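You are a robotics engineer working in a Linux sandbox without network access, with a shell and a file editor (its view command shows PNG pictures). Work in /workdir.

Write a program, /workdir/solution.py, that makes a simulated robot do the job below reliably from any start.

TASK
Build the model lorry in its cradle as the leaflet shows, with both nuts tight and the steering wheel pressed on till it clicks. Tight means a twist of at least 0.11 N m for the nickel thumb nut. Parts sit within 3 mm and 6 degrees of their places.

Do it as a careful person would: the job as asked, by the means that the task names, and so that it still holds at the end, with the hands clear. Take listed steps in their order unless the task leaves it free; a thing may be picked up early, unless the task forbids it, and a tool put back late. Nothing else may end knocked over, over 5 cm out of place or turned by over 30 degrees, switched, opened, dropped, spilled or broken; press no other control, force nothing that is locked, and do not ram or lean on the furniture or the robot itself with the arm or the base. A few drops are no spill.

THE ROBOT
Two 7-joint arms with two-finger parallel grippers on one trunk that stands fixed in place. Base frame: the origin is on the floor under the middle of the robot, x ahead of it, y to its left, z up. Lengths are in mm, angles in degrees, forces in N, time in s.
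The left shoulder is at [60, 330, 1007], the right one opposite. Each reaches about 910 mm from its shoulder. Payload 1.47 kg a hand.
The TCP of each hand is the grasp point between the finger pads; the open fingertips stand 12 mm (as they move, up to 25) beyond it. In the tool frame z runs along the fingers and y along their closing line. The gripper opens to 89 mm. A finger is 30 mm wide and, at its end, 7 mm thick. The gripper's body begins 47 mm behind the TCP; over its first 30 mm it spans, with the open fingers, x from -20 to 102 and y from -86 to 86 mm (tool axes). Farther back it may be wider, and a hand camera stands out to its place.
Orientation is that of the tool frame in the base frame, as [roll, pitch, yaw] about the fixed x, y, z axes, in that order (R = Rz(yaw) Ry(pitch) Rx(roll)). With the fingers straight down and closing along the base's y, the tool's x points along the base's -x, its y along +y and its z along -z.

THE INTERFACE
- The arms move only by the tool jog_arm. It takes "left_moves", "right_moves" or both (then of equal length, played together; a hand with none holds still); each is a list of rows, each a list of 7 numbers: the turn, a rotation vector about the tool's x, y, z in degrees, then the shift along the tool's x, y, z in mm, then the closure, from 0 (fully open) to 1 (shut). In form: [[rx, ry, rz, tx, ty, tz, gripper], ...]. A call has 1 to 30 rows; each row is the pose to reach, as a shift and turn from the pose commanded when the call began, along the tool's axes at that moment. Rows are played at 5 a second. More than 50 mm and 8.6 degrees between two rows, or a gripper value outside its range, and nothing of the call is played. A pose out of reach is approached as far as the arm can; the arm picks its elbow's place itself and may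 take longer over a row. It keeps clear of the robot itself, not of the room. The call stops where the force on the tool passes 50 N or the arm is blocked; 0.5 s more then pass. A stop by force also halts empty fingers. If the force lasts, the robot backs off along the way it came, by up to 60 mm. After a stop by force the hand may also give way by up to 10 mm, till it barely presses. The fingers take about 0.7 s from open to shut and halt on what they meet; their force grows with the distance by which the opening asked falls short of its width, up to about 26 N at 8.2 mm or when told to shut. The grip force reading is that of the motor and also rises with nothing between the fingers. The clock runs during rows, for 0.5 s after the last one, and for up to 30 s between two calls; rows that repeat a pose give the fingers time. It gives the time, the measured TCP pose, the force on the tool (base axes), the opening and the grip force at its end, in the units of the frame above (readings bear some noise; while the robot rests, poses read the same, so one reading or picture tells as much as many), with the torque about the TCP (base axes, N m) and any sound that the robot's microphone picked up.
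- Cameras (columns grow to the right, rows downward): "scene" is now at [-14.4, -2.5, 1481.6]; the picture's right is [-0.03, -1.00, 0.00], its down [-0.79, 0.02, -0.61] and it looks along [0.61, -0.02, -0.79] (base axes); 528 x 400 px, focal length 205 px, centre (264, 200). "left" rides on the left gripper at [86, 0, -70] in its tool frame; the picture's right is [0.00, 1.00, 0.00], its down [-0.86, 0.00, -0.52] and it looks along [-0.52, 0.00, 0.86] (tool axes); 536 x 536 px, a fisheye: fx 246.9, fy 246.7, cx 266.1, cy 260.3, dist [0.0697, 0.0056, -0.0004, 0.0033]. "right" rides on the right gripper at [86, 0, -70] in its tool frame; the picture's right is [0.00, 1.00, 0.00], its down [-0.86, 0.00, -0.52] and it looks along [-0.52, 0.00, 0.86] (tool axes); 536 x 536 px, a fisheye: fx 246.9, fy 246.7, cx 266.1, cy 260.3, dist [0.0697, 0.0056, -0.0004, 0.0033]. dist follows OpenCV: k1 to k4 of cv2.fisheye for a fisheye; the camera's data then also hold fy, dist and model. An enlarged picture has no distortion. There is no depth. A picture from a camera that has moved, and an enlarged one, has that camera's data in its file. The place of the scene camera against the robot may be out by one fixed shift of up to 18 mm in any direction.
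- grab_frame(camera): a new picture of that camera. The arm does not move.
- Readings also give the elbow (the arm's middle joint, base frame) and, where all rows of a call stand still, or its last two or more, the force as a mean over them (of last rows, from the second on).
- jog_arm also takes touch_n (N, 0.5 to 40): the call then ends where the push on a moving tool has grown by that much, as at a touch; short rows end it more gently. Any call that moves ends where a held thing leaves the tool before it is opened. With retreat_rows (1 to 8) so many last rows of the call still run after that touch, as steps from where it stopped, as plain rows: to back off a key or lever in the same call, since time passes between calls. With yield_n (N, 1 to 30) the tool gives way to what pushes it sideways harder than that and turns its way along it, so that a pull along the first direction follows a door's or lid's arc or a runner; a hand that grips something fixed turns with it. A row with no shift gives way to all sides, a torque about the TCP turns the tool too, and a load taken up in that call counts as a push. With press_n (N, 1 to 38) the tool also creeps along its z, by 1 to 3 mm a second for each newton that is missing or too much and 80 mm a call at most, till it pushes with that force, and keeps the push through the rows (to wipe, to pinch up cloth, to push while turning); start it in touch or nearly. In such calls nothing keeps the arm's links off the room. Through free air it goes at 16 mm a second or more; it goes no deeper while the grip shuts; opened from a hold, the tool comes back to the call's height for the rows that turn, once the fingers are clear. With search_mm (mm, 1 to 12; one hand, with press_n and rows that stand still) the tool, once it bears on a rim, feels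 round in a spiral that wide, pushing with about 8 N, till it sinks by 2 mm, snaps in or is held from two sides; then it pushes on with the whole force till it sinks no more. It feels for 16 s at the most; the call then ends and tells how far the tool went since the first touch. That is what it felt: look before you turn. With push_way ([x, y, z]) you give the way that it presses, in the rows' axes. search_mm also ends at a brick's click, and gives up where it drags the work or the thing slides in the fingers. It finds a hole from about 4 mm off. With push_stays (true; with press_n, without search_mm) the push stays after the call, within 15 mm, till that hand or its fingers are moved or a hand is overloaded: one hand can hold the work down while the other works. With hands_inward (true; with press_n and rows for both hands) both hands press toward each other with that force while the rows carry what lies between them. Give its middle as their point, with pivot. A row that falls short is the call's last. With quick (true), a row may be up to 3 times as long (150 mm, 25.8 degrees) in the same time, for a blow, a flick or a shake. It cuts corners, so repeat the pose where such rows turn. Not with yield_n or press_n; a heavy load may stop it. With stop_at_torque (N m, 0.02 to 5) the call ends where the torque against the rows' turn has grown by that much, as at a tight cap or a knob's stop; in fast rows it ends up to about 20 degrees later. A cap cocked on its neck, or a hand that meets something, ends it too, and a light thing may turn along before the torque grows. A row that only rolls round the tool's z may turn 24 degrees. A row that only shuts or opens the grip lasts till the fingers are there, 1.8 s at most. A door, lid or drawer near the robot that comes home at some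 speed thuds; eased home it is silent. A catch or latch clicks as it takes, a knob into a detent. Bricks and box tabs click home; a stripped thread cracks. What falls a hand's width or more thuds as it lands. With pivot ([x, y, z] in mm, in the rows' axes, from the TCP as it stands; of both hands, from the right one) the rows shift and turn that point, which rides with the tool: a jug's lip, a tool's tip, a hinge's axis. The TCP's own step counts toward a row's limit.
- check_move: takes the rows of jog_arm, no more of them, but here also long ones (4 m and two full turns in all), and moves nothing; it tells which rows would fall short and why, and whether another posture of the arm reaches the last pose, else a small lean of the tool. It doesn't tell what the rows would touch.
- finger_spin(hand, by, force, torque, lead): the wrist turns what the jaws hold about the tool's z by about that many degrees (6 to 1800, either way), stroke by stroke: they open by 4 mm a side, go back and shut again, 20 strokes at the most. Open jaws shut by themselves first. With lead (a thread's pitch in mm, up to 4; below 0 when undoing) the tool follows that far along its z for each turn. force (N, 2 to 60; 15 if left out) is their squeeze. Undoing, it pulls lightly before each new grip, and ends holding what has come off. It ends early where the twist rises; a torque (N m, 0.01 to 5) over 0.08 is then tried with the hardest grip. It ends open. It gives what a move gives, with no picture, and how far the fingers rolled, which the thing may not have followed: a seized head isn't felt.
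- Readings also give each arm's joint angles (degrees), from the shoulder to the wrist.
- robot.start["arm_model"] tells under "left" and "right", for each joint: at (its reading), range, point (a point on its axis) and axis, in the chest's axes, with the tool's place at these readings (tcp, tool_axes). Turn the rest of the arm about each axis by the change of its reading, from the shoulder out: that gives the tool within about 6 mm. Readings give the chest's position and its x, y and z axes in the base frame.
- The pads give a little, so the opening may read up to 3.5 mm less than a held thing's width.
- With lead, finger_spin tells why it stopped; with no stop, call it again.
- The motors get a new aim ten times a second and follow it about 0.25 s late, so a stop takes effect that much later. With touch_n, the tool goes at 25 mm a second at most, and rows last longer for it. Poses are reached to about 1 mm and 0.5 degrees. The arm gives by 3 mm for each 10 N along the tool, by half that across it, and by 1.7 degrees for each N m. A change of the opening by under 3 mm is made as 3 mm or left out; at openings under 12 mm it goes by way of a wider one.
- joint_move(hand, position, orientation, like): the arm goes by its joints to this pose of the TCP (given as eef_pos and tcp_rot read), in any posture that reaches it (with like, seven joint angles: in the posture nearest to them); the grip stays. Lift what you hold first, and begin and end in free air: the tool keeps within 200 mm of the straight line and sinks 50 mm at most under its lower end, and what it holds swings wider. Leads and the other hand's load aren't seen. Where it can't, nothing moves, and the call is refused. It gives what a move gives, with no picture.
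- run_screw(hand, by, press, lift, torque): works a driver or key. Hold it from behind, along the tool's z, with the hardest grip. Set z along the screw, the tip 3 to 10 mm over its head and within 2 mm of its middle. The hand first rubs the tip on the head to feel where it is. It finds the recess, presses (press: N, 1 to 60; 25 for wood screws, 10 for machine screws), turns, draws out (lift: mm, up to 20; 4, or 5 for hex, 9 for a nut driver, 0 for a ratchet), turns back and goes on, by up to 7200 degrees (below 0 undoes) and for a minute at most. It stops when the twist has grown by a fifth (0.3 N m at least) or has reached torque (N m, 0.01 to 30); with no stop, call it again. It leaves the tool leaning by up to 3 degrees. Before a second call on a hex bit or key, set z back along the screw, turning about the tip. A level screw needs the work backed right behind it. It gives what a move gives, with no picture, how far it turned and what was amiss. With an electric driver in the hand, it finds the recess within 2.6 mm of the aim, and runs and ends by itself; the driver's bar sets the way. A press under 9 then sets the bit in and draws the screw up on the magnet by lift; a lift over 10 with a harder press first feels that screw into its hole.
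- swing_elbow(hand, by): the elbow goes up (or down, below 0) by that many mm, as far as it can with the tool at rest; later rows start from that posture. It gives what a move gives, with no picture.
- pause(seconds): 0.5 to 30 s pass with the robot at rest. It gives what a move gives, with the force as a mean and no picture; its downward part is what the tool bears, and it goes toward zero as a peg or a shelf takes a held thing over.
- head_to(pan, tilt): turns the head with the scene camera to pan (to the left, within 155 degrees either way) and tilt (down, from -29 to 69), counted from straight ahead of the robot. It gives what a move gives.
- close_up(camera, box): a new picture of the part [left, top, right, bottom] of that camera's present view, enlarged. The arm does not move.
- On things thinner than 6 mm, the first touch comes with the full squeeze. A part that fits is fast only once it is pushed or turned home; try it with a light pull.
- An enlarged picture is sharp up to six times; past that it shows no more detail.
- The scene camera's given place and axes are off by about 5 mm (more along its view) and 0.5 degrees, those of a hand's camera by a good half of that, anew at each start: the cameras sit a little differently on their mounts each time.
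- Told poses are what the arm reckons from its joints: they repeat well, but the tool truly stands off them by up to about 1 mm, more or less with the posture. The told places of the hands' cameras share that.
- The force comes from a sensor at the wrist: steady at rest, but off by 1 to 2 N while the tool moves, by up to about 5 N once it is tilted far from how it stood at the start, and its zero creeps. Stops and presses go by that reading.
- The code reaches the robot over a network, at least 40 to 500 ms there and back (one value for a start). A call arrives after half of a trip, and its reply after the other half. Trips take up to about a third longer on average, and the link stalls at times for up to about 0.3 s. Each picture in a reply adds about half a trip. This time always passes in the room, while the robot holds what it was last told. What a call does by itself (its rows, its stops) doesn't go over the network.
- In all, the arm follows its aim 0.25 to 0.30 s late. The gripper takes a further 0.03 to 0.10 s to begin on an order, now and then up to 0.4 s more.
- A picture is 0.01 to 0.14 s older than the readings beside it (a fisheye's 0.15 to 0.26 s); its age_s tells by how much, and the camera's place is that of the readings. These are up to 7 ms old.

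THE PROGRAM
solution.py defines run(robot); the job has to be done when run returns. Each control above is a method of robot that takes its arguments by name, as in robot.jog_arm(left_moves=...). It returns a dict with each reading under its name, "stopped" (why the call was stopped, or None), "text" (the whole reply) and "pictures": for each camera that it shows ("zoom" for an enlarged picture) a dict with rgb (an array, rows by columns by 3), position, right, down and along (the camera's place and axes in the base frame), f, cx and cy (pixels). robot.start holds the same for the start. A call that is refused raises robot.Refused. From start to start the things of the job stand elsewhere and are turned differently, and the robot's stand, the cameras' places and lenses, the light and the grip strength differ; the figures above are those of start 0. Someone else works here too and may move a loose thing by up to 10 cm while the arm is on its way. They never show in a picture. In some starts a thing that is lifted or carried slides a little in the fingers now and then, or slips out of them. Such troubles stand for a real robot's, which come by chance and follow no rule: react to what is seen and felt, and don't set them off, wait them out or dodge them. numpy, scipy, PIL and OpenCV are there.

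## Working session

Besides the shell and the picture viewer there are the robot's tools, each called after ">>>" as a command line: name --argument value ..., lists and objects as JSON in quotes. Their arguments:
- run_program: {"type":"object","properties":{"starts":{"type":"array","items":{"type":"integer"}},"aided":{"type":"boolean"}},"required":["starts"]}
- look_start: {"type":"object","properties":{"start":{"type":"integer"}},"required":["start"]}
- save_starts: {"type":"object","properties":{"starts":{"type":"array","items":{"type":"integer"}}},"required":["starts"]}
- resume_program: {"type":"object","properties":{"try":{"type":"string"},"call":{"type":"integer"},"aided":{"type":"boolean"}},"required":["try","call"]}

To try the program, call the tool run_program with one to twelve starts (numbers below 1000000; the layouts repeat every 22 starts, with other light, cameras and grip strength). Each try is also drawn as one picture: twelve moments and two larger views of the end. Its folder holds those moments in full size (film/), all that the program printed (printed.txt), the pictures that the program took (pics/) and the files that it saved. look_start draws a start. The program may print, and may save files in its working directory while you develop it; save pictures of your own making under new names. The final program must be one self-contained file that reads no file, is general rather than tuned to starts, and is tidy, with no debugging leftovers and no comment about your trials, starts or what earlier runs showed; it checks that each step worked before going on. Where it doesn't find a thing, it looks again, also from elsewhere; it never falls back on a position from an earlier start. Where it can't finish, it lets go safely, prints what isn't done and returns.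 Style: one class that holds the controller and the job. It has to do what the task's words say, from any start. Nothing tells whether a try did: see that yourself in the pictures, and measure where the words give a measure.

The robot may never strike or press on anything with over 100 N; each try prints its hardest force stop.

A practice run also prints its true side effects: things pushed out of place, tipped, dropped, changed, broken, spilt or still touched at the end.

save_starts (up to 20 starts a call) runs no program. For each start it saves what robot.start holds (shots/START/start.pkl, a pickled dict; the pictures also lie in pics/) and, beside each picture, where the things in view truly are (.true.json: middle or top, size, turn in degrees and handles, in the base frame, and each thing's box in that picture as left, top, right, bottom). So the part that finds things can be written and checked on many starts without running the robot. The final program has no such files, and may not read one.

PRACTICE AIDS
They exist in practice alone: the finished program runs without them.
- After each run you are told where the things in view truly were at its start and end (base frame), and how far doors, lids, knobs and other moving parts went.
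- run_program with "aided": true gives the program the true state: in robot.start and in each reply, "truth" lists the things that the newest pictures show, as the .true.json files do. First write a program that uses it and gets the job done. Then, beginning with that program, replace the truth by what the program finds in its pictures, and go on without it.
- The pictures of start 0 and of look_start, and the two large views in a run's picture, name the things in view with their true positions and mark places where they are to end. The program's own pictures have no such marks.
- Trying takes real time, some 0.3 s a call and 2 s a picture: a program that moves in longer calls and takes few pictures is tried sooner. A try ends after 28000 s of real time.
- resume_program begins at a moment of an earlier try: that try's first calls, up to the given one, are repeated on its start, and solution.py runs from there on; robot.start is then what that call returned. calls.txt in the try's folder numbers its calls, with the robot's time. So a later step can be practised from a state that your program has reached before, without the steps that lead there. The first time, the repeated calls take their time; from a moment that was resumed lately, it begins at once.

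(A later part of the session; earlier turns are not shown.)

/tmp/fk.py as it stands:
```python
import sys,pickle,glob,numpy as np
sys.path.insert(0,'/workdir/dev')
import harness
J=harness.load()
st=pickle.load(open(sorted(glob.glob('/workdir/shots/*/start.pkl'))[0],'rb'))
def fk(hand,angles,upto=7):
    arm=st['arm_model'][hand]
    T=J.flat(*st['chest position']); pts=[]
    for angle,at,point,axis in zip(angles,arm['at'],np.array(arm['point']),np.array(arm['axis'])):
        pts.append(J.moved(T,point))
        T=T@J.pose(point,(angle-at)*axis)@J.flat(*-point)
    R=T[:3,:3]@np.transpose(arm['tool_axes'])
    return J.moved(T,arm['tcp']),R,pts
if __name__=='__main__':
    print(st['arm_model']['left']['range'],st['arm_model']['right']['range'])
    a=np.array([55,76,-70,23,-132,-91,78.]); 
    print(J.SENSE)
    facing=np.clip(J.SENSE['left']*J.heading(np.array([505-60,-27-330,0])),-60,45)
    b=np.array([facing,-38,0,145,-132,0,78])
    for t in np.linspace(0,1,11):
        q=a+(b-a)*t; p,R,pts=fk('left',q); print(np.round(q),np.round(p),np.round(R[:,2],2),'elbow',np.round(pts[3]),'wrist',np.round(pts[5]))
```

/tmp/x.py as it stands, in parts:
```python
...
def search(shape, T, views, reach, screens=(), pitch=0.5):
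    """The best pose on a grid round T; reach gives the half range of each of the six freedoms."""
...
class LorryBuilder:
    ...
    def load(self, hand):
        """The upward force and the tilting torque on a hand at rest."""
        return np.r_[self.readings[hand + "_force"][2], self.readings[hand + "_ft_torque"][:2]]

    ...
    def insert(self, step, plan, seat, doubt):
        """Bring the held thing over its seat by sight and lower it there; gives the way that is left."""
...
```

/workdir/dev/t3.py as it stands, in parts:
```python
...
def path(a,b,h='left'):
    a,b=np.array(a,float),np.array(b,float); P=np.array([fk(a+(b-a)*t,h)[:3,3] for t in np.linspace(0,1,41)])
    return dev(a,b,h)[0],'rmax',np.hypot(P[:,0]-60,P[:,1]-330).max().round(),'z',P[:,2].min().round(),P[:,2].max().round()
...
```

View /workdir/m1.png

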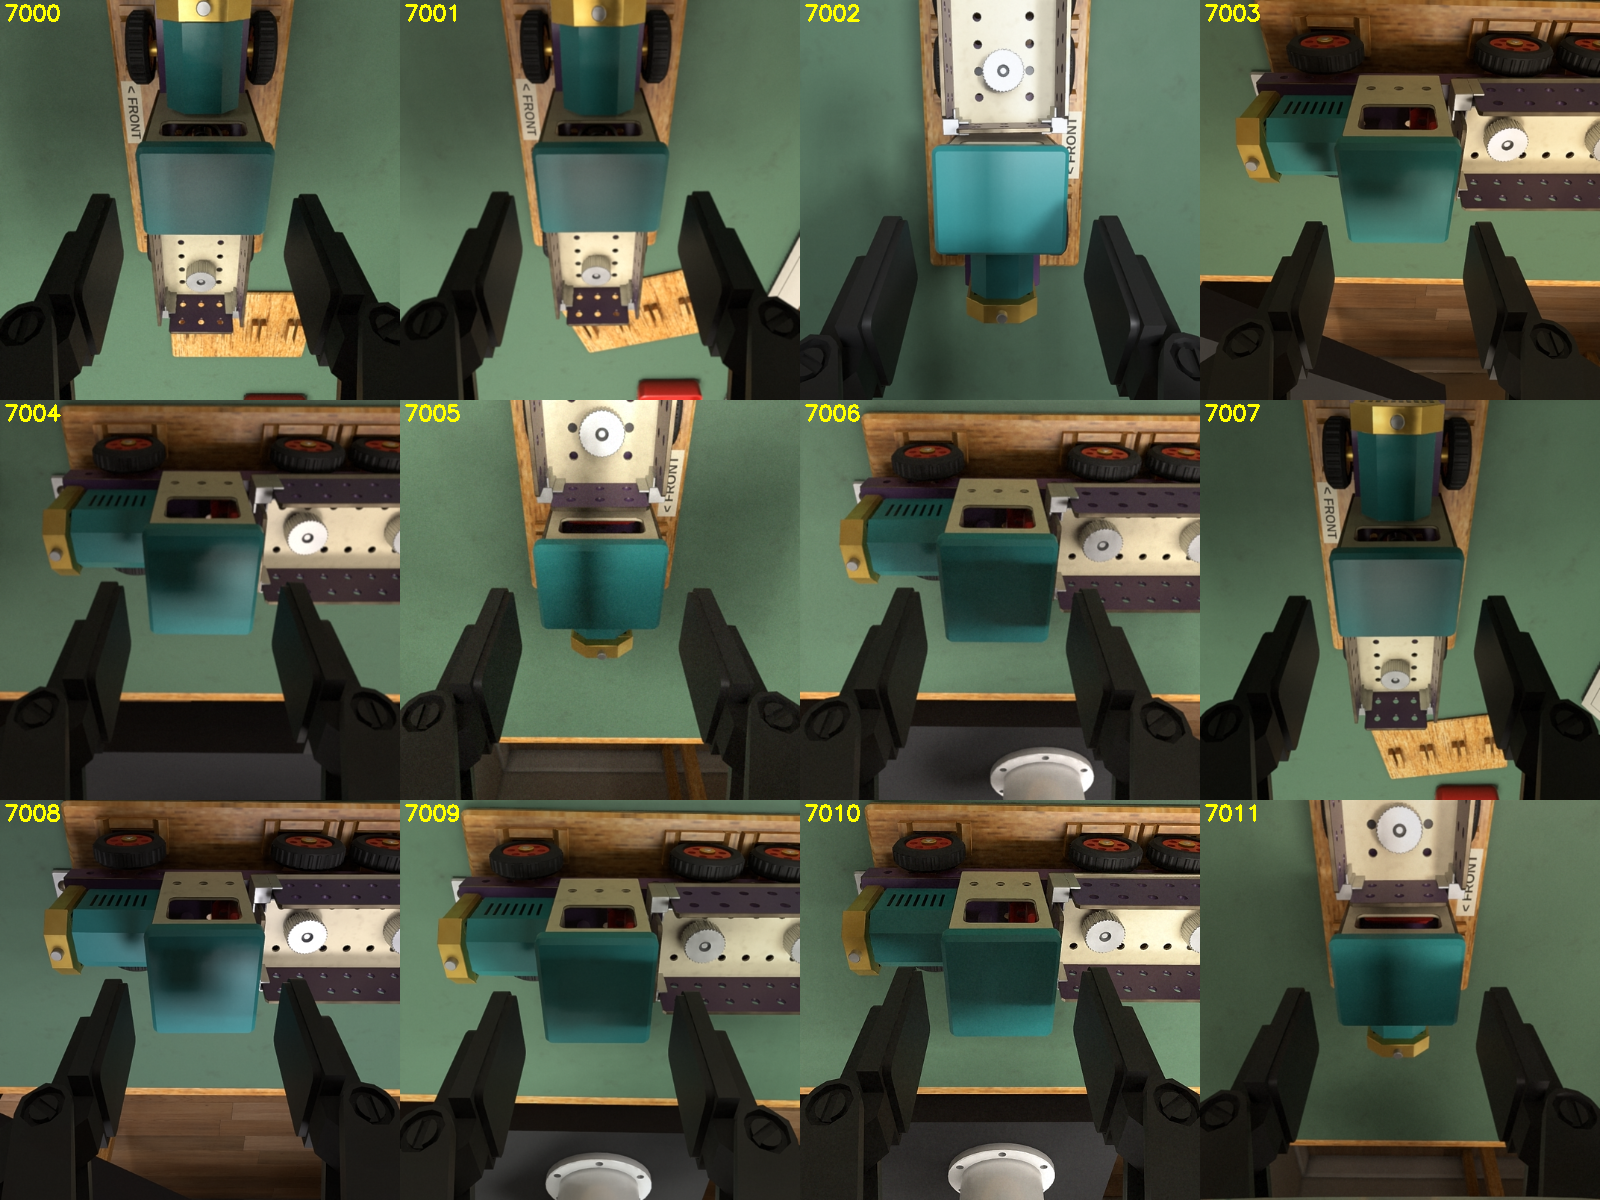

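```bash
cd /workdir; for f in runs/06*/log.txt runs/07*/log.txt; do m=$(grep -m1 -n "hardest press" $f | cut -c1-330); [ -n "$m" ] && echo "$f $m" && grep -o "so far': '[0-9]* N" $f | tail -1; done | cut -c1-400; ls runs/06*/log.txt runs/07*/log.txt | wc -l; grep -E "^(79[0-9]|80[0-3]) " runs/077_start6003/log.txt | cut -c1-330
```

```text
runs/077_start6003/log.txt 282:767 68/1613 jog_a l 4 {'touch_n': 3} [515.3, 5.8, 769.1] [-179.3, -70.2, -20.3] w 22.0 F [-0.4, 3.0, 2.8] [76, 61, -29, 133, 28, -64, 28]  {'the left wrist leant on something, up to 32 N': '', 'hardest press of base, trunk or arm so far': '32 N'}
so far': '48 N
90
790 107/1680 jog_a l 15  [415.8, 102.5, 810.8] [-179.4, -70.2, 8.2] w 50.0 F [0.7, 2.5, 3.0] [106, 54, -31, 144, 84, -45, 16]  {'hardest press of base, trunk or arm so far': '48 N'}
792 110/1682 jog_a l 2  [415.8, 102.4, 810.8] [-179.4, -70.2, 8.2] w 50.0 F [0.8, 2.5, 3.0] [106, 54, -32, 144, 84, -45, 16]  {'hardest press of base, trunk or arm so far': '48 N'}
793 110/1684 jog_a l 5  [415.6, 101.4, 779.0] [-179.3, -70.2, 7.6] w 22.0 F [0.4, 2.9, 2.6] [106, 60, -29, 142, 82, -45, 21]  {'hardest press of base, trunk or arm so far': '48 N'}
794 111/1687 jog_a l 2 {'touch_n': 3} [415.9, 101.8, 772.1] [179.8, -70.2, 8.4] w 22.0 F [0.3, 2.6, 2.6] [46, 57, 18, 137, 65, -90, 6]  {'hardest press of base, trunk or arm so far': '48 N'}
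795 111/1688 jog_a l 3 {'touch_n': 3} [415.9, 101.9, 772.1] [179.9, -70.2, 8.4] w 22.0 F [0.3, 2.6, 2.7] [46, 57, 18, 137, 65, -90, 6]  {'left hand out of reach, approached as far as the arm can': "row 2 (row 2: the arm would meet the robot's body; short by 6.0 mm and 1.0 degrees)", 'hardest press of base, trunk or arm so far': 
796 112/1689 jog_a l 2  [415.9, 101.9, 772.0] [179.9, -70.2, 8.4] w 22.0 F [0.1, 2.7, 2.6] [46, 57, 18, 137, 65, -90, 6]  {'hardest press of base, trunk or arm so far': '48 N'}
797 112/1690 jog_a l 2  [415.8, 102.0, 779.2] [179.9, -70.2, 8.3] w 22.0 F [0.7, 2.5, 2.6] [48, 55, 17, 138, 66, -88, 6]  {'hardest press of base, trunk or arm so far': '48 N'}
798 112/1691 jog_a l 2  [415.6, 101.6, 808.8] [179.8, -70.2, 8.3] w 22.0 F [0.5, 2.9, 2.4] [52, 48, 14, 142, 70, -83, 5]  {'hardest press of base, trunk or arm so far': '48 N'}
799 113/1692 jog_a l 2  [415.6, 101.7, 808.5] [179.9, -70.2, 8.3] w 22.0 F [0.5, 2.8, 2.5] [52, 48, 14, 142, 70, -83, 5]  {'hardest press of base, trunk or arm so far': '48 N'}
800 114/1697 jog_a l 19  [377.9, 138.4, 999.7] [180.0, -15.5, -31.1] w 22.0 F [-0.2, 0.8, 0.6] [71, -6, -37, 114, 175, -54, -175]  {'hardest press of base, trunk or arm so far': '48 N'}
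801 115/1698 jog_a l 3  [377.8, 138.3, 1039.9] [180.0, -15.5, -31.1] w 22.0 F [-0.5, 0.9, 0.9] [71, -6, -36, 109, 175, -61, -175]  {'hardest press of base, trunk or arm so far': '48 N'}
802 115/1701 joint l 0  [427.9, 117.1, 1099.6] [179.1, -72.9, -30.1] w 22.0 F [-0.7, 3.1, 2.4] [29, -38, 3, 145, 169, 0, -167]  {'hardest press of base, trunk or arm so far': '48 N'}
803 117/1705 joint l 0  [462.7, 88.6, 1244.7] [-179.9, -72.8, -31.0] w 22.0 F [-0.7, 2.9, 2.5] [31, -38, 0, 145, 1, 0, -1]  {'hardest press of base, trunk or arm so far': '48 N'}
```

>>> run_program --starts '[7012,7013,7014,7015,7016,7017,7018,7019,7020,7021]'

```text
start 7012: the program ran to its end; ended at 930 s after 554 calls; force stops 0; side effects: none; picture: runs/079_start7012/film.png
truly, at the start (base frame, mm): wheel set middle [342.0, 120.0, 759.0], turned -104.0 degrees; wheel set middle [341.0, 265.0, 759.0], turned 133.0 degrees; wheel set middle [567.0, 290.0, 759.0], turned 1.0 degrees; lorry chassis middle [563.0, -43.0, 767.0], turned -47.0 degrees; brass radiator middle [415.0, 18.0, 757.0], turned -122.0 degrees; teal bonnet middle [666.0, 184.0, 755.0], turned 168.0 degrees; red seat middle [442.0, 131.0, 753.0], turned 121.0 degrees; cream cab middle [541.0, 434.0, 769.0], turned -118.0 degrees; teal cab roof middle [413.0, 230.0, 747.0], turned -88.0 degrees; load bed middle [709.0, -196.0, 753.0], turned -38.0 degrees; side board middle [795.0, -101.0, 758.0], turned -17.0 degrees; side board middle [806.0, -66.0, 758.0], turned -17.0 degrees; end board middle [817.0, -32.0, 758.0], turned -17.0 degrees; steering wheel middle [503.0, 230.0, 744.0], turned 77.0 degrees; nickel thumb nut middle [590.0, -196.0, 745.0], turned -156.0 degrees; nickel thumb nut middle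 [503.0, -62.0, 745.0], turned -166.0 degrees
truly, at the end (base frame, mm): wheel set middle [544.0, 137.0, 769.0], turned 135.0 degrees; wheel set middle [611.0, 71.0, 769.0], turned 135.0 degrees; wheel set middle [641.0, 41.0, 769.0], turned -45.0 degrees; lorry chassis middle [592.0, 89.0, 789.0], turned -45.0 degrees; brass radiator middle [525.0, 156.0, 802.0], turned -44.0 degrees; teal bonnet middle [543.0, 139.0, 800.0], turned 135.0 degrees; red seat middle [578.0, 103.0, 798.0], turned -44.0 degrees; cream cab middle [571.0, 110.0, 808.0], turned 135.0 degrees; teal cab roof middle [571.0, 110.0, 838.0], turned -45.0 degrees; load bed middle [626.0, 56.0, 798.0], turned -44.0 degrees; side board middle [608.0, 37.0, 809.0], turned -44.0 degrees; side board middle [644.0, 75.0, 809.0], turned -43.0 degrees; end board middle [589.0, 92.0, 809.0], turned 46.0 degrees; end board middle [664.0, 19.0, 809.0], turned 46.0 degrees; steering wheel middle [565.0, 116.0, 812.0], turned 62.0 degrees; nickel thumb nut middle [608.0, 74.0, 800.0], turned 173.0 degrees
The lorry is built.

start 7013: the program ran to its end; ended at 1181 s after 602 calls; force stops 0; side effects: none; picture: runs/079_start7013/film.png
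truly, at the start (base frame, mm): wheel set middle [531.0, 126.0, 759.0], turned 31.0 degrees; wheel set middle [307.0, 15.0, 759.0], turned -149.0 degrees; wheel set middle [348.0, -96.0, 759.0], turned 46.0 degrees; lorry chassis middle [501.0, -163.0, 767.0], turned -77.0 degrees; brass radiator middle [539.0, 189.0, 757.0], turned 47.0 degrees; teal bonnet middle [531.0, 296.0, 755.0], turned -111.0 degrees; red seat middle [469.0, 168.0, 753.0], turned 29.0 degrees; cream cab middle [393.0, 46.0, 769.0], turned -21.0 degrees; teal cab roof middle [715.0, 5.0, 747.0], turned 174.0 degrees; load bed middle [766.0, -400.0, 753.0], turned -110.0 degrees; side board middle [774.0, -203.0, 758.0], turned -40.0 degrees; side board middle [797.0, -175.0, 758.0], turned -40.0 degrees; end board middle [820.0, -147.0, 758.0], turned -40.0 degrees; end board middle [843.0, -120.0, 758.0], turned -40.0 degrees; steering wheel middle [633.0, 105.0, 744.0], turned 72.0 degrees; nickel thumb nut middle [697.0, -325.0, 745.0], turned -148.0 degrees
truly, at the end (base frame, mm): wheel set middle [611.0, -69.0, 769.0], turned 135.0 degrees; wheel set middle [641.0, -100.0, 769.0], turned 135.0 degrees; wheel set middle [544.0, -3.0, 769.0], turned 135.0 degrees; lorry chassis middle [593.0, -50.0, 789.0], turned -45.0 degrees; brass radiator middle [526.0, 17.0, 802.0], turned 135.0 degrees; teal bonnet middle [544.0, -1.0, 800.0], turned 135.0 degrees; red seat middle [579.0, -37.0, 798.0], turned -45.0 degrees; cream cab middle [571.0, -28.0, 808.0], turned 135.0 degrees; teal cab roof middle [571.0, -28.0, 838.0], turned 135.0 degrees; load bed middle [627.0, -84.0, 798.0], turned 136.0 degrees; side board middle [645.0, -65.0, 809.0], turned -44.0 degrees; side board middle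 [609.0, -102.0, 809.0], turned -44.0 degrees; end board middle [664.0, -120.0, 809.0], turned 46.0 degrees; end board middle [589.0, -48.0, 809.0], turned -134.0 degrees; steering wheel middle [566.0, -23.0, 812.0], turned 132.0 degrees; nickel thumb nut middle [608.0, -66.0, 800.0], turned 48.0 degrees
The lorry is built.

start 7014: the program ran to its end; ended at 1079 s after 565 calls; force stops 0; side effects: none; picture: runs/079_start7014/film.png
truly, at the start (base frame, mm): wheel set middle [417.0, -114.0, 759.0], turned -75.0 degrees; wheel set middle [282.0, -48.0, 759.0], turned -95.0 degrees; wheel set middle [276.0, -125.0, 759.0], turned -84.0 degrees; lorry chassis middle [308.0, -352.0, 767.0], turned 133.0 degrees; brass radiator middle [344.0, -176.0, 757.0], turned 5.0 degrees; teal bonnet middle [550.0, -277.0, 755.0], turned -108.0 degrees; red seat middle [302.0, -205.0, 753.0], turned -159.0 degrees; cream cab middle [555.0, -103.0, 769.0], turned -8.0 degrees; teal cab roof middle [439.0, -34.0, 747.0], turned 114.0 degrees; load bed middle [320.0, -552.0, 753.0], turned 17.0 degrees; side board middle [458.0, -524.0, 758.0], turned -91.0 degrees; side board middle [494.0, -524.0, 758.0], turned -91.0 degrees; end board middle [530.0, -525.0, 758.0], turned -91.0 degrees; end board middle [566.0, -525.0, 758.0], turned -91.0 degrees; steering wheel middle [567.0, -408.0, 744.0], turned 100.0 degrees; nickel thumb nut middle [377.0, -652.0, 745.0], turned -174.0 degrees
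truly, at the end (base frame, mm): wheel set middle [432.0, -236.0, 769.0], turned -90.0 degrees; wheel set middle [433.0, -330.0, 769.0], turned -90.0 degrees; wheel set middle [433.0, -373.0, 769.0], turned -90.0 degrees; lorry chassis middle [432.0, -304.0, 789.0], turned -90.0 degrees; brass radiator middle [432.0, -209.0, 802.0], turned -90.0 degrees; teal bonnet middle [432.0, -233.0, 800.0], turned 91.0 degrees; red seat middle [432.0, -285.0, 798.0], turned -89.0 degrees; cream cab middle [432.0, -273.0, 808.0], turned -89.0 degrees; teal cab roof middle [431.0, -273.0, 838.0], turned 91.0 degrees; load bed middle [432.0, -352.0, 798.0], turned 91.0 degrees; side board middle [406.0, -352.0, 809.0], turned -88.0 degrees; side board middle [458.0, -351.0, 809.0], turned 92.0 degrees; end board middle [433.0, -404.0, 809.0], turned -178.0 degrees; end board middle [432.0, -300.0, 809.0], turned -178.0 degrees; steering wheel middle [432.0, -266.0, 812.0], turned 174.0 degrees; nickel thumb nut middle [432.0, -326.0, 800.0], turned 169.0 degrees
The lorry is built.

start 7015: the program ran to its end; ended at 1186 s after 610 calls; force stops 0; side effects: none; picture: runs/079_start7015/film.png
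truly, at the start (base frame, mm): wheel set middle [284.0, 177.0, 759.0], turned -52.0 degrees; wheel set middle [328.0, 116.0, 759.0], turned -42.0 degrees; wheel set middle [432.0, 327.0, 759.0], turned 1.0 degrees; lorry chassis middle [479.0, 45.0, 767.0], turned 134.0 degrees; brass radiator middle [484.0, 163.0, 757.0], turned -148.0 degrees; teal bonnet middle [433.0, 193.0, 755.0], turned 44.0 degrees; red seat middle [474.0, 227.0, 753.0], turned -50.0 degrees; cream cab middle [655.0, 163.0, 769.0], turned -83.0 degrees; teal cab roof middle [581.0, 252.0, 747.0], turned -131.0 degrees; load bed middle [665.0, -201.0, 753.0], turned -78.0 degrees; side board middle [730.0, -69.0, 758.0], turned -66.0 degrees; side board middle [763.0, -54.0, 758.0], turned -66.0 degrees; end board middle [796.0, -40.0, 758.0], turned -66.0 degrees; end board middle [829.0, -25.0, 758.0], turned -66.0 degrees; steering wheel middle [692.0, 112.0, 744.0], turned -104.0 degrees; nickel thumb nut middle [558.0, -113.0, 745.0], turned -155.0 degrees
truly, at the end (base frame, mm): wheel set middle [611.0, 70.0, 769.0], turned -45.0 degrees; wheel set middle [544.0, 137.0, 769.0], turned -45.0 degrees; wheel set middle [641.0, 40.0, 769.0], turned -45.0 degrees; lorry chassis middle [593.0, 88.0, 789.0], turned -44.0 degrees; brass radiator middle [524.0, 155.0, 802.0], turned 136.0 degrees; teal bonnet middle [543.0, 138.0, 800.0], turned -44.0 degrees; red seat middle [579.0, 102.0, 798.0], turned -44.0 degrees; cream cab middle [571.0, 110.0, 808.0], turned 136.0 degrees; teal cab roof middle [571.0, 110.0, 838.0], turned -44.0 degrees; load bed middle [627.0, 55.0, 798.0], turned 136.0 degrees; side board middle [645.0, 73.0, 809.0], turned -44.0 degrees; side board middle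 [609.0, 35.0, 809.0], turned -44.0 degrees; end board middle [589.0, 90.0, 809.0], turned -134.0 degrees; end board middle [665.0, 19.0, 809.0], turned -134.0 degrees; steering wheel middle [565.0, 115.0, 812.0], turned -41.0 degrees; nickel thumb nut middle [645.0, 37.0, 800.0], turned 131.0 degrees
The lorry is built.

start 7016: the program ran to its end; ended at 1275 s after 711 calls; force stops 0; side effects: none; picture: runs/079_start7016/film.png
truly, at the start (base frame, mm): wheel set middle [399.0, 263.0, 759.0], turned -141.0 degrees; wheel set middle [467.0, 115.0, 759.0], turned -81.0 degrees; wheel set middle [644.0, -81.0, 759.0], turned 28.0 degrees; lorry chassis middle [392.0, -51.0, 767.0], turned -108.0 degrees; brass radiator middle [589.0, 143.0, 757.0], turned -85.0 degrees; teal bonnet middle [659.0, 128.0, 755.0], turned -167.0 degrees; red seat middle [596.0, 273.0, 753.0], turned 82.0 degrees; cream cab middle [504.0, 228.0, 769.0], turned -135.0 degrees; teal cab roof middle [833.0, 180.0, 747.0], turned -101.0 degrees; load bed middle [392.0, -232.0, 753.0], turned -90.0 degrees; side board middle [527.0, -230.0, 758.0], turned -99.0 degrees; side board middle [562.0, -236.0, 758.0], turned -99.0 degrees; end board middle [598.0, -242.0, 758.0], turned -99.0 degrees; end board middle [634.0, -247.0, 758.0], turned -99.0 degrees; steering wheel middle [566.0, 180.0, 744.0], turned -142.0 degrees; nickel thumb nut middle [629.0, 63.0, 745.0], turned -87.0 degrees
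truly, at the end (base frame, mm): wheel set middle [532.0, -32.0, 769.0], turned -91.0 degrees; wheel set middle [533.0, 62.0, 769.0], turned -90.0 degrees; wheel set middle [532.0, -75.0, 769.0], turned 89.0 degrees; lorry chassis middle [533.0, -6.0, 789.0], turned -91.0 degrees; brass radiator middle [534.0, 88.0, 802.0], turned 90.0 degrees; teal bonnet middle [533.0, 64.0, 800.0], turned 89.0 degrees; red seat middle [533.0, 13.0, 798.0], turned -91.0 degrees; cream cab middle [534.0, 24.0, 808.0], turned 89.0 degrees; teal cab roof middle [533.0, 23.0, 838.0], turned -91.0 degrees; load bed middle [532.0, -54.0, 798.0], turned -90.0 degrees; side board middle [506.0, -55.0, 809.0], turned -90.0 degrees; side board middle [558.0, -54.0, 809.0], turned -90.0 degrees; end board middle [532.0, -107.0, 809.0], turned 0.0 degrees; end board middle [533.0, -2.0, 809.0], turned 180.0 degrees; steering wheel middle [533.0, 32.0, 811.0], turned 35.0 degrees; nickel thumb nut middle [532.0, -80.0, 800.0], turned -73.0 degrees
Setback: the wheel set slipped out of the fingers.
The lorry is built.

start 7017: the program ran to its end; ended at 1219 s after 654 calls; force stops 0; side effects: none; picture: runs/079_start7017/film.png
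truly, at the start (base frame, mm): wheel set middle [467.0, 309.0, 759.0], turned -32.0 degrees; wheel set middle [396.0, 222.0, 759.0], turned -25.0 degrees; wheel set middle [419.0, 84.0, 759.0], turned -161.0 degrees; lorry chassis middle [520.0, -50.0, 767.0], turned 132.0 degrees; brass radiator middle [470.0, 382.0, 757.0], turned -54.0 degrees; teal bonnet middle [442.0, 162.0, 755.0], turned -137.0 degrees; red seat middle [594.0, -16.0, 753.0], turned 21.0 degrees; cream cab middle [287.0, 192.0, 769.0], turned -114.0 degrees; teal cab roof middle [535.0, 262.0, 747.0], turned -70.0 degrees; load bed middle [739.0, -204.0, 753.0], turned 142.0 degrees; side board middle [754.0, -63.0, 758.0], turned -25.0 degrees; side board middle [769.0, -30.0, 758.0], turned -25.0 degrees; end board middle [784.0, 2.0, 758.0], turned -25.0 degrees; end board middle [799.0, 35.0, 758.0], turned -25.0 degrees; steering wheel middle [634.0, 209.0, 744.0], turned -141.0 degrees; nickel thumb nut middle [694.0, 178.0, 745.0], turned -29.0 degrees
truly, at the end (base frame, mm): wheel set middle [640.0, 41.0, 769.0], turned -45.0 degrees; wheel set middle [610.0, 72.0, 769.0], turned -45.0 degrees; wheel set middle [544.0, 138.0, 769.0], turned 135.0 degrees; lorry chassis middle [592.0, 90.0, 789.0], turned -45.0 degrees; brass radiator middle [525.0, 157.0, 802.0], turned -45.0 degrees; teal bonnet middle [542.0, 140.0, 800.0], turned -45.0 degrees; red seat middle [578.0, 104.0, 798.0], turned -45.0 degrees; cream cab middle [571.0, 111.0, 808.0], turned 135.0 degrees; teal cab roof middle [571.0, 111.0, 838.0], turned 135.0 degrees; load bed middle [626.0, 56.0, 798.0], turned 136.0 degrees; side board middle [608.0, 38.0, 809.0], turned -44.0 degrees; side board middle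 [644.0, 75.0, 809.0], turned -45.0 degrees; end board middle [664.0, 20.0, 809.0], turned 46.0 degrees; end board middle [589.0, 93.0, 809.0], turned 46.0 degrees; steering wheel middle [565.0, 117.0, 812.0], turned -110.0 degrees; nickel thumb nut middle [644.0, 38.0, 800.0], turned 152.0 degrees
The lorry is built.

start 7018: the program ran to its end; ended at 1138 s after 557 calls; force stops 0; side effects: none; picture: runs/079_start7018/film.png
truly, at the start (base frame, mm): wheel set middle [429.0, 122.0, 759.0], turned 57.0 degrees; wheel set middle [366.0, 59.0, 759.0], turned 141.0 degrees; wheel set middle [553.0, 76.0, 759.0], turned -100.0 degrees; lorry chassis middle [489.0, -164.0, 767.0], turned -44.0 degrees; brass radiator middle [451.0, 38.0, 757.0], turned -124.0 degrees; teal bonnet middle [666.0, 65.0, 755.0], turned 174.0 degrees; red seat middle [702.0, 3.0, 753.0], turned 9.0 degrees; cream cab middle [475.0, 194.0, 769.0], turned -91.0 degrees; teal cab roof middle [517.0, 278.0, 747.0], turned 141.0 degrees; load bed middle [820.0, -315.0, 753.0], turned -156.0 degrees; side board middle [715.0, -249.0, 758.0], turned -46.0 degrees; side board middle [741.0, -224.0, 758.0], turned -46.0 degrees; end board middle [767.0, -200.0, 758.0], turned -46.0 degrees; end board middle [793.0, -175.0, 758.0], turned -46.0 degrees; steering wheel middle [510.0, -78.0, 744.0], turned -94.0 degrees; nickel thumb nut middle [676.0, -284.0, 745.0], turned -112.0 degrees
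truly, at the end (base frame, mm): wheel set middle [611.0, -70.0, 769.0], turned 135.0 degrees; wheel set middle [544.0, -3.0, 769.0], turned 135.0 degrees; wheel set middle [641.0, -100.0, 769.0], turned -45.0 degrees; lorry chassis middle [593.0, -50.0, 789.0], turned -45.0 degrees; brass radiator middle [526.0, 16.0, 802.0], turned -45.0 degrees; teal bonnet middle [544.0, -1.0, 800.0], turned 135.0 degrees; red seat middle [579.0, -37.0, 798.0], turned -45.0 degrees; cream cab middle [571.0, -29.0, 808.0], turned -45.0 degrees; teal cab roof middle [572.0, -29.0, 838.0], turned 135.0 degrees; load bed middle [627.0, -84.0, 798.0], turned 136.0 degrees; side board middle [645.0, -65.0, 809.0], turned -44.0 degrees; side board middle [608.0, -102.0, 809.0], turned -44.0 degrees; end board middle [589.0, -47.0, 809.0], turned -134.0 degrees; end board middle [664.0, -120.0, 809.0], turned 46.0 degrees; steering wheel middle [566.0, -23.0, 812.0], turned -17.0 degrees; nickel thumb nut middle [645.0, -103.0, 800.0], turned -81.0 degrees
The lorry is built.

start 7019: the program ran to its end; ended at 1318 s after 769 calls; force stops 0; side effects: none; picture: runs/079_start7019/film.png
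truly, at the start (base frame, mm): wheel set middle [319.0, 221.0, 759.0], turned -47.0 degrees; wheel set middle [335.0, 139.0, 759.0], turned -34.0 degrees; wheel set middle [405.0, 61.0, 759.0], turned -55.0 degrees; lorry chassis middle [562.0, -24.0, 767.0], turned -50.0 degrees; brass radiator middle [417.0, 144.0, 757.0], turned -136.0 degrees; teal bonnet middle [560.0, 374.0, 755.0], turned -154.0 degrees; red seat middle [408.0, 219.0, 753.0], turned 164.0 degrees; cream cab middle [454.0, 309.0, 769.0], turned 21.0 degrees; teal cab roof middle [611.0, 248.0, 747.0], turned -80.0 degrees; load bed middle [668.0, -194.0, 753.0], turned 12.0 degrees; side board middle [747.0, -129.0, 758.0], turned -41.0 degrees; side board middle [771.0, -102.0, 758.0], turned -41.0 degrees; end board middle [794.0, -75.0, 758.0], turned -41.0 degrees; end board middle [818.0, -48.0, 758.0], turned -41.0 degrees; steering wheel middle [443.0, 190.0, 744.0], turned -53.0 degrees; nickel thumb nut middle [526.0, 232.0, 745.0], turned -142.0 degrees
truly, at the end (base frame, mm): wheel set middle [610.0, 73.0, 769.0], turned -45.0 degrees; wheel set middle [543.0, 139.0, 769.0], turned -45.0 degrees; wheel set middle [640.0, 42.0, 769.0], turned -45.0 degrees; lorry chassis middle [592.0, 91.0, 789.0], turned -45.0 degrees; brass radiator middle [525.0, 158.0, 802.0], turned 135.0 degrees; teal bonnet middle [542.0, 141.0, 800.0], turned 135.0 degrees; red seat middle [578.0, 105.0, 798.0], turned -45.0 degrees; cream cab middle [571.0, 113.0, 808.0], turned -45.0 degrees; teal cab roof middle [571.0, 113.0, 838.0], turned 135.0 degrees; load bed middle [626.0, 58.0, 798.0], turned 136.0 degrees; side board middle [608.0, 40.0, 809.0], turned -44.0 degrees; side board middle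 [644.0, 77.0, 809.0], turned -44.0 degrees; end board middle [588.0, 94.0, 809.0], turned -134.0 degrees; end board middle [663.0, 21.0, 809.0], turned 46.0 degrees; steering wheel middle [565.0, 118.0, 812.0], turned -36.0 degrees; nickel thumb nut middle [608.0, 76.0, 800.0], turned 173.0 degrees
The lorry is built.

start 7020: the program ran to its end; ended at 1187 s after 717 calls; force stops 0; side effects: none; picture: runs/079_start7020/film.png
truly, at the start (base frame, mm): wheel set middle [294.0, -47.0, 759.0], turned 19.0 degrees; wheel set middle [381.0, 11.0, 759.0], turned 98.0 degrees; wheel set middle [542.0, -229.0, 759.0], turned -173.0 degrees; lorry chassis middle [292.0, -315.0, 767.0], turned -122.0 degrees; brass radiator middle [347.0, -137.0, 757.0], turned 110.0 degrees; teal bonnet middle [405.0, -148.0, 755.0], turned 70.0 degrees; red seat middle [720.0, -86.0, 753.0], turned -109.0 degrees; cream cab middle [523.0, -90.0, 769.0], turned -20.0 degrees; teal cab roof middle [453.0, -59.0, 747.0], turned 8.0 degrees; load bed middle [328.0, -655.0, 753.0], turned 19.0 degrees; side board middle [448.0, -569.0, 758.0], turned -93.0 degrees; side board middle [484.0, -570.0, 758.0], turned -93.0 degrees; end board middle [520.0, -572.0, 758.0], turned -93.0 degrees; end board middle [555.0, -574.0, 758.0], turned -93.0 degrees; steering wheel middle [362.0, -71.0, 744.0], turned 131.0 degrees; nickel thumb nut middle [299.0, -441.0, 745.0], turned 120.0 degrees
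truly, at the end (base frame, mm): wheel set middle [433.0, -373.0, 769.0], turned -90.0 degrees; wheel set middle [433.0, -237.0, 769.0], turned 90.0 degrees; wheel set middle [433.0, -331.0, 769.0], turned -90.0 degrees; lorry chassis middle [434.0, -304.0, 789.0], turned -90.0 degrees; brass radiator middle [434.0, -210.0, 802.0], turned 90.0 degrees; teal bonnet middle [434.0, -235.0, 800.0], turned -90.0 degrees; red seat middle [434.0, -286.0, 798.0], turned -90.0 degrees; cream cab middle [434.0, -275.0, 808.0], turned 90.0 degrees; teal cab roof middle [433.0, -275.0, 838.0], turned -89.0 degrees; load bed middle [433.0, -352.0, 798.0], turned 90.0 degrees; side board middle [408.0, -352.0, 809.0], turned -90.0 degrees; side board middle [459.0, -352.0, 809.0], turned -90.0 degrees; end board middle [433.0, -404.0, 809.0], turned 1.0 degrees; end board middle [434.0, -300.0, 809.0], turned 0.0 degrees; steering wheel middle [434.0, -266.0, 812.0], turned 134.0 degrees; nickel thumb nut middle [434.0, -378.0, 800.0], turned 140.0 degrees
Setback: the nut is not where it was.
Setback: the end board slipped out of the fingers.
The lorry is built.

start 7021: the program ran to its end; ended at 922 s after 542 calls; force stops 0; side effects: none; picture: runs/079_start7021/film.png
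truly, at the start (base frame, mm): wheel set middle [365.0, -68.0, 759.0], turned -88.0 degrees; wheel set middle [418.0, -138.0, 759.0], turned -113.0 degrees; wheel set middle [373.0, -219.0, 759.0], turned -80.0 degrees; lorry chassis middle [388.0, -400.0, 767.0], turned -80.0 degrees; brass radiator middle [635.0, -195.0, 757.0], turned -57.0 degrees; teal bonnet middle [546.0, -153.0, 755.0], turned -109.0 degrees; red seat middle [641.0, -97.0, 753.0], turned -169.0 degrees; cream cab middle [700.0, -121.0, 769.0], turned 29.0 degrees; teal cab roof middle [564.0, -51.0, 747.0], turned -64.0 degrees; load bed middle [395.0, -647.0, 753.0], turned -60.0 degrees; side board middle [488.0, -645.0, 758.0], turned -85.0 degrees; side board middle [524.0, -642.0, 758.0], turned -85.0 degrees; end board middle [560.0, -639.0, 758.0], turned -85.0 degrees; end board middle [596.0, -636.0, 758.0], turned -85.0 degrees; steering wheel middle [502.0, -77.0, 744.0], turned 3.0 degrees; nickel thumb nut middle [457.0, -316.0, 745.0], turned -17.0 degrees
truly, at the end (base frame, mm): wheel set middle [533.0, -382.0, 769.0], turned -90.0 degrees; wheel set middle [533.0, -288.0, 769.0], turned -90.0 degrees; wheel set middle [532.0, -425.0, 769.0], turned -90.0 degrees; lorry chassis middle [533.0, -356.0, 789.0], turned -90.0 degrees; brass radiator middle [534.0, -260.0, 802.0], turned 90.0 degrees; teal bonnet middle [533.0, -286.0, 800.0], turned 90.0 degrees; red seat middle [534.0, -337.0, 798.0], turned -91.0 degrees; cream cab middle [534.0, -326.0, 808.0], turned -91.0 degrees; teal cab roof middle [534.0, -326.0, 838.0], turned -90.0 degrees; load bed middle [533.0, -404.0, 798.0], turned 90.0 degrees; side board middle [559.0, -403.0, 809.0], turned -90.0 degrees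; side board middle [507.0, -404.0, 809.0], turned -90.0 degrees; end board middle [533.0, -456.0, 809.0], turned 0.0 degrees; end board middle [533.0, -352.0, 809.0], turned 0.0 degrees; steering wheel middle [534.0, -318.0, 812.0], turned 168.0 degrees; nickel thumb nut middle [533.0, -430.0, 800.0], turned -3.0 degrees
The lorry is built.
```

```bash
cd /workdir; python3 - <<'E'
import re
s=open('/tmp/v.py').read()
new='''D={
7012:"544,137,769,135 611,71,769,135 641,41,769,-45 592,89,789,-45 525,156,802,-44 543,139,800,135 578,103,798,-44 571,110,808,135 571,110,838,-45 626,56,798,-44 608,37,809,-44 644,75,809,-43 589,92,809,46 664,19,809,46 565,116,812,62 608,74,800,173",
7013:"611,-69,769,135 641,-100,769,135 544,-3,769,135 593,-50,789,-45 526,17,802,135 544,-1,800,135 579,-37,798,-45 571,-28,808,135 571,-28,838,135 627,-84,798,136 645,-65,809,-44 609,-102,809,-44 664,-120,809,46 589,-48,809,-134 566,-23,812,132 608,-66,800,48",
7014:"432,-236,769,-90 433,-330,769,-90 433,-373,769,-90 432,-304,789,-90 432,-209,802,-90 432,-233,800,91 432,-285,798,-89 432,-273,808,-89 431,-273,838,91 432,-352,798,91 406,-352,809,-88 458,-351,809,92 433,-404,809,-178 432,-300,809,-178 432,-266,812,174 432,-326,800,169",
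7015:"611,70,769,-45 544,137,769,-45 641,40,769,-45 593,88,789,-44 524,155,802,136 543,138,800,-44 579,102,798,-44 571,110,808,136 571,110,838,-44 627,55,798,136 645,73,809,-44 609,35,809,-44 589,90,809,-134 665,19,809,-134 565,115,812,-41 645,37,800,131",
7016:"532,-32,769,-91 533,62,769,-90 532,-75,769,89 533,-6,789,-91 534,88,802,90 533,64,800,89 533,13,798,-91 534,24,808,89 533,23,838,-91 532,-54,798,-90 506,-55,809,-90 558,-54,809,-90 532,-107,809,0 533,-2,809,180 533,32,811,35 532,-80,800,-73",
7017:"640,41,769,-45 610,72,769,-45 544,138,769,135 592,90,789,-45 525,157,802,-45 542,140,800,-45 578,104,798,-45 571,111,808,135 571,111,838,135 626,56,798,136 608,38,809,-44 644,75,809,-45 664,20,809,46 589,93,809,46 565,117,812,-110 644,38,800,152",
7018:"611,-70,769,135 544,-3,769,135 641,-100,769,-45 593,-50,789,-45 526,16,802,-45 544,-1,800,135 579,-37,798,-45 571,-29,808,-45 572,-29,838,135 627,-84,798,136 645,-65,809,-44 608,-102,809,-44 589,-47,809,-134 664,-120,809,46 566,-23,812,-17 645,-103,800,-81",
7019:"610,73,769,-45 543,139,769,-45 640,42,769,-45 592,91,789,-45 525,158,802,135 542,141,800,135 578,105,798,-45 571,113,808,-45 571,113,838,135 626,58,798,136 608,40,809,-44 644,77,809,-44 588,94,809,-134 663,21,809,46 565,118,812,-36 608,76,800,173",
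7020:"433,-373,769,-90 433,-237,769,90 433,-331,769,-90 434,-304,789,-90 434,-210,802,90 434,-235,800,-90 434,-286,798,-90 434,-275,808,90 433,-275,838,-89 433,-352,798,90 408,-352,809,-90 459,-352,809,-90 433,-404,809,1 434,-300,809,0 434,-266,812,134 434,-378,800,140",
7021:"533,-382,769,-90 533,-288,769,-90 532,-425,769,-90 533,-356,789,-90 534,-260,802,90 533,-286,800,90 534,-337,798,-91 534,-326,808,-91 534,-326,838,-90 533,-404,798,90 559,-403,809,-90 507,-404,809,-90 533,-456,809,0 533,-352,809,0 534,-318,812,168 533,-430,800,-3"}
'''
open('/tmp/v2.py','w').write(s[:s.index('D={')]+new+s[s.index('W=['):])
E
python3 /tmp/v2.py
cat > /tmp/m.py <<'E'
import glob,re,cv2,numpy as np,json,sys
# the latest picture of each try that has the whole load bed in view
C={7003:('078',661,93),7012:('079',626,56),7013:('079',627,-84),7014:('079',432,-352),7015:('079',627,55),7016:('079',532,-54),7017:('079',626,56),7018:('079',627,-84),7019:('079',626,58),7020:('079',433,-352),7021:('079',533,-404)}
ims=[]
for s,(r,x,y) in C.items():
    fs=sorted(glob.glob(f'/workdir/runs/{r}_start{s}/pics/*_zoom.png'),key=lambda f:int(re.search(r'/(\d+)_zoom',f)[1]))
    best=None
    for f in fs[len(fs)//2:]:
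        j=json.load(open(f[:-3]+'json')); j=j.get('camera',j) if isinstance(j.get('camera'),dict) else j
        d=np.array([x,y,800])-j['position']; u=np.array([d@j['right'],d@j['down']])/(d@j['along'])*j['f']
        if d@j['along']>0 and np.abs(u).max()<0.45*j['cx']: best=f
    im=cv2.resize(cv2.imread(best or fs[-1]),(400,400)); cv2.putText(im,str(s),(4,20),0,.7,(0,255,255),2); ims.append(im)
ims.append(ims[0]*0)
cv2.imwrite('/workdir/m1.png',np.vstack([np.hstack(ims[i:i+4]) for i in (0,4,8)]))
E
python3 /tmp/m.py
grep -E "^(76[2-9]|77[0-2]) " runs/077_start6003/log.txt | cut -c1-260
python3 - <<'E'
import sys; sys.path.insert(0,'/tmp')
from fk import *
for q in ([76,61,-29,133,28,-64,28],[75,30,-20,140,-122,56,175],[46,57,18,137,65,-90,6]):
    p,R,pts=fk('left',q); print(np.round(p),[np.round(x).tolist() for x in pts[2:]])
E
```

```text
7012 worst aside 1.5 (side) z 0.5 turn 2
7013 worst aside 1.4 (wheels) z 0.5 turn 1
7014 worst aside 1.5 (roof) z 0.5 turn 2
7015 worst aside 1.8 (wheels) z 0.5 turn 1
7016 worst aside 1.5 (side) z 0.5 turn 1
7017 worst aside 1.4 (end) z 0.5 turn 1
7018 worst aside 1.7 (wheels) z 0.5 turn 1
7019 worst aside 1.6 (side) z 0.5 turn 1
7020 worst aside 1.4 (wheels) z 0.5 turn 1
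7021 worst aside 1.4 (radiator) z 0.5 turn 1
762 64/1606 jog_a l 27  [514.5, 5.3, 811.7] [-179.2, -70.1, -20.5] w 50.0 F [-0.4, 2.5, 2.8] [78, 53, -32, 138, 26, -62, 26]  
764 66/1608 jog_a l 2  [514.4, 5.3, 811.5] [-179.1, -70.0, -20.5] w 50.0 F [-0.5, 2.6, 2.8] [78, 53, -32, 138, 26, -62, 26]  
765 67/1610 jog_a l 5  [515.3, 5.4, 779.4] [179.5, -70.3, -19.2] w 22.0 F [-0.7, 2.7, 2.9] [76, 59, -29, 134, 27, -64, 28]  
766 67/1612 jog_a l 2 {'touch_n': 3} [515.1, 5.3, 772.4] [-179.2, -70.1, -20.4] w 22.0 F [-0.4, 2.9, 2.8] [76, 60, -29, 133, 28, -64, 28]  
767 68/1613 jog_a l 4 {'touch_n': 3} [515.3, 5.8, 769.1] [-179.3, -70.2, -20.3] w 22.0 F [-0.4, 3.0, 2.8] [76, 61, -29, 133, 28, -64, 28]  {'the left wrist leant on something, up to 32 N': '', 'hardest press of base, trunk or arm so far': '32 N'}
768 68/1615 jog_a l 2  [515.3, 6.3, 770.0] [-179.2, -70.4, -20.2] w 8.8 F [-0.4, 3.3, 3.7] [76, 61, -29, 133, 28, -65, 28]  {'the left wrist leant on something, up to 48 N': '', 'hardest press of base, trunk or arm so far': '48 N'}
769 69/1616 jog_a l 2  [515.2, 5.5, 790.2] [-179.3, -70.2, -20.3] w 8.8 F [-0.5, 2.5, 2.9] [77, 57, -30, 135, 27, -63, 27]  {'the left wrist leant on something, up to 44 N': '', 'hardest press of base, trunk or arm so far': '48 N'}
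770 73/1622 jog_a l 28  [419.8, 132.0, 790.0] [180.0, 19.7, 89.7] w 8.8 F [-0.8, 0.1, 0.4] [99, 27, -76, 142, 70, 47, 59]  {'hardest press of base, trunk or arm so far': '48 N'}
771 73/1624 jog_a l 30 {'touch_n': 2} [421.0, 131.8, 785.7] [-179.9, 19.7, 89.7] w 0.0 F [-0.9, 0.1, 1.0] [98, 28, -75, 142, 71, 47, 58] stopped in row 5 (left hand): the held thing left the tool; the comman {'hardest press of base, trunk or arm so far': '48 N
772 74/1625 jog_a l 2  [421.0, 131.9, 785.7] [-179.9, 19.7, 89.7] w 18.8 F [-1.0, 0.3, 0.9] [98, 28, -75, 142, 71, 47, 58]  {'hardest press of base, trunk or arm so far': '48 N'}
[517.   9. 769.] [[122.0, 81.0, 1149.0], [152.0, 66.0, 1109.0], [288.0, 127.0, 791.0], [288.0, 127.0, 791.0], [384.0, 55.0, 820.0]]
[457.  44. 767.] [[98.0, 188.0, 1261.0], [126.0, 152.0, 1236.0], [250.0, 60.0, 921.0], [250.0, 60.0, 921.0], [316.0, 50.0, 817.0]]
[419. 101. 777.] [[231.0, 153.0, 1167.0], [238.0, 122.0, 1125.0], [163.0, 71.0, 786.0], [163.0, 71.0, 786.0], [279.0, 81.0, 826.0]]
```

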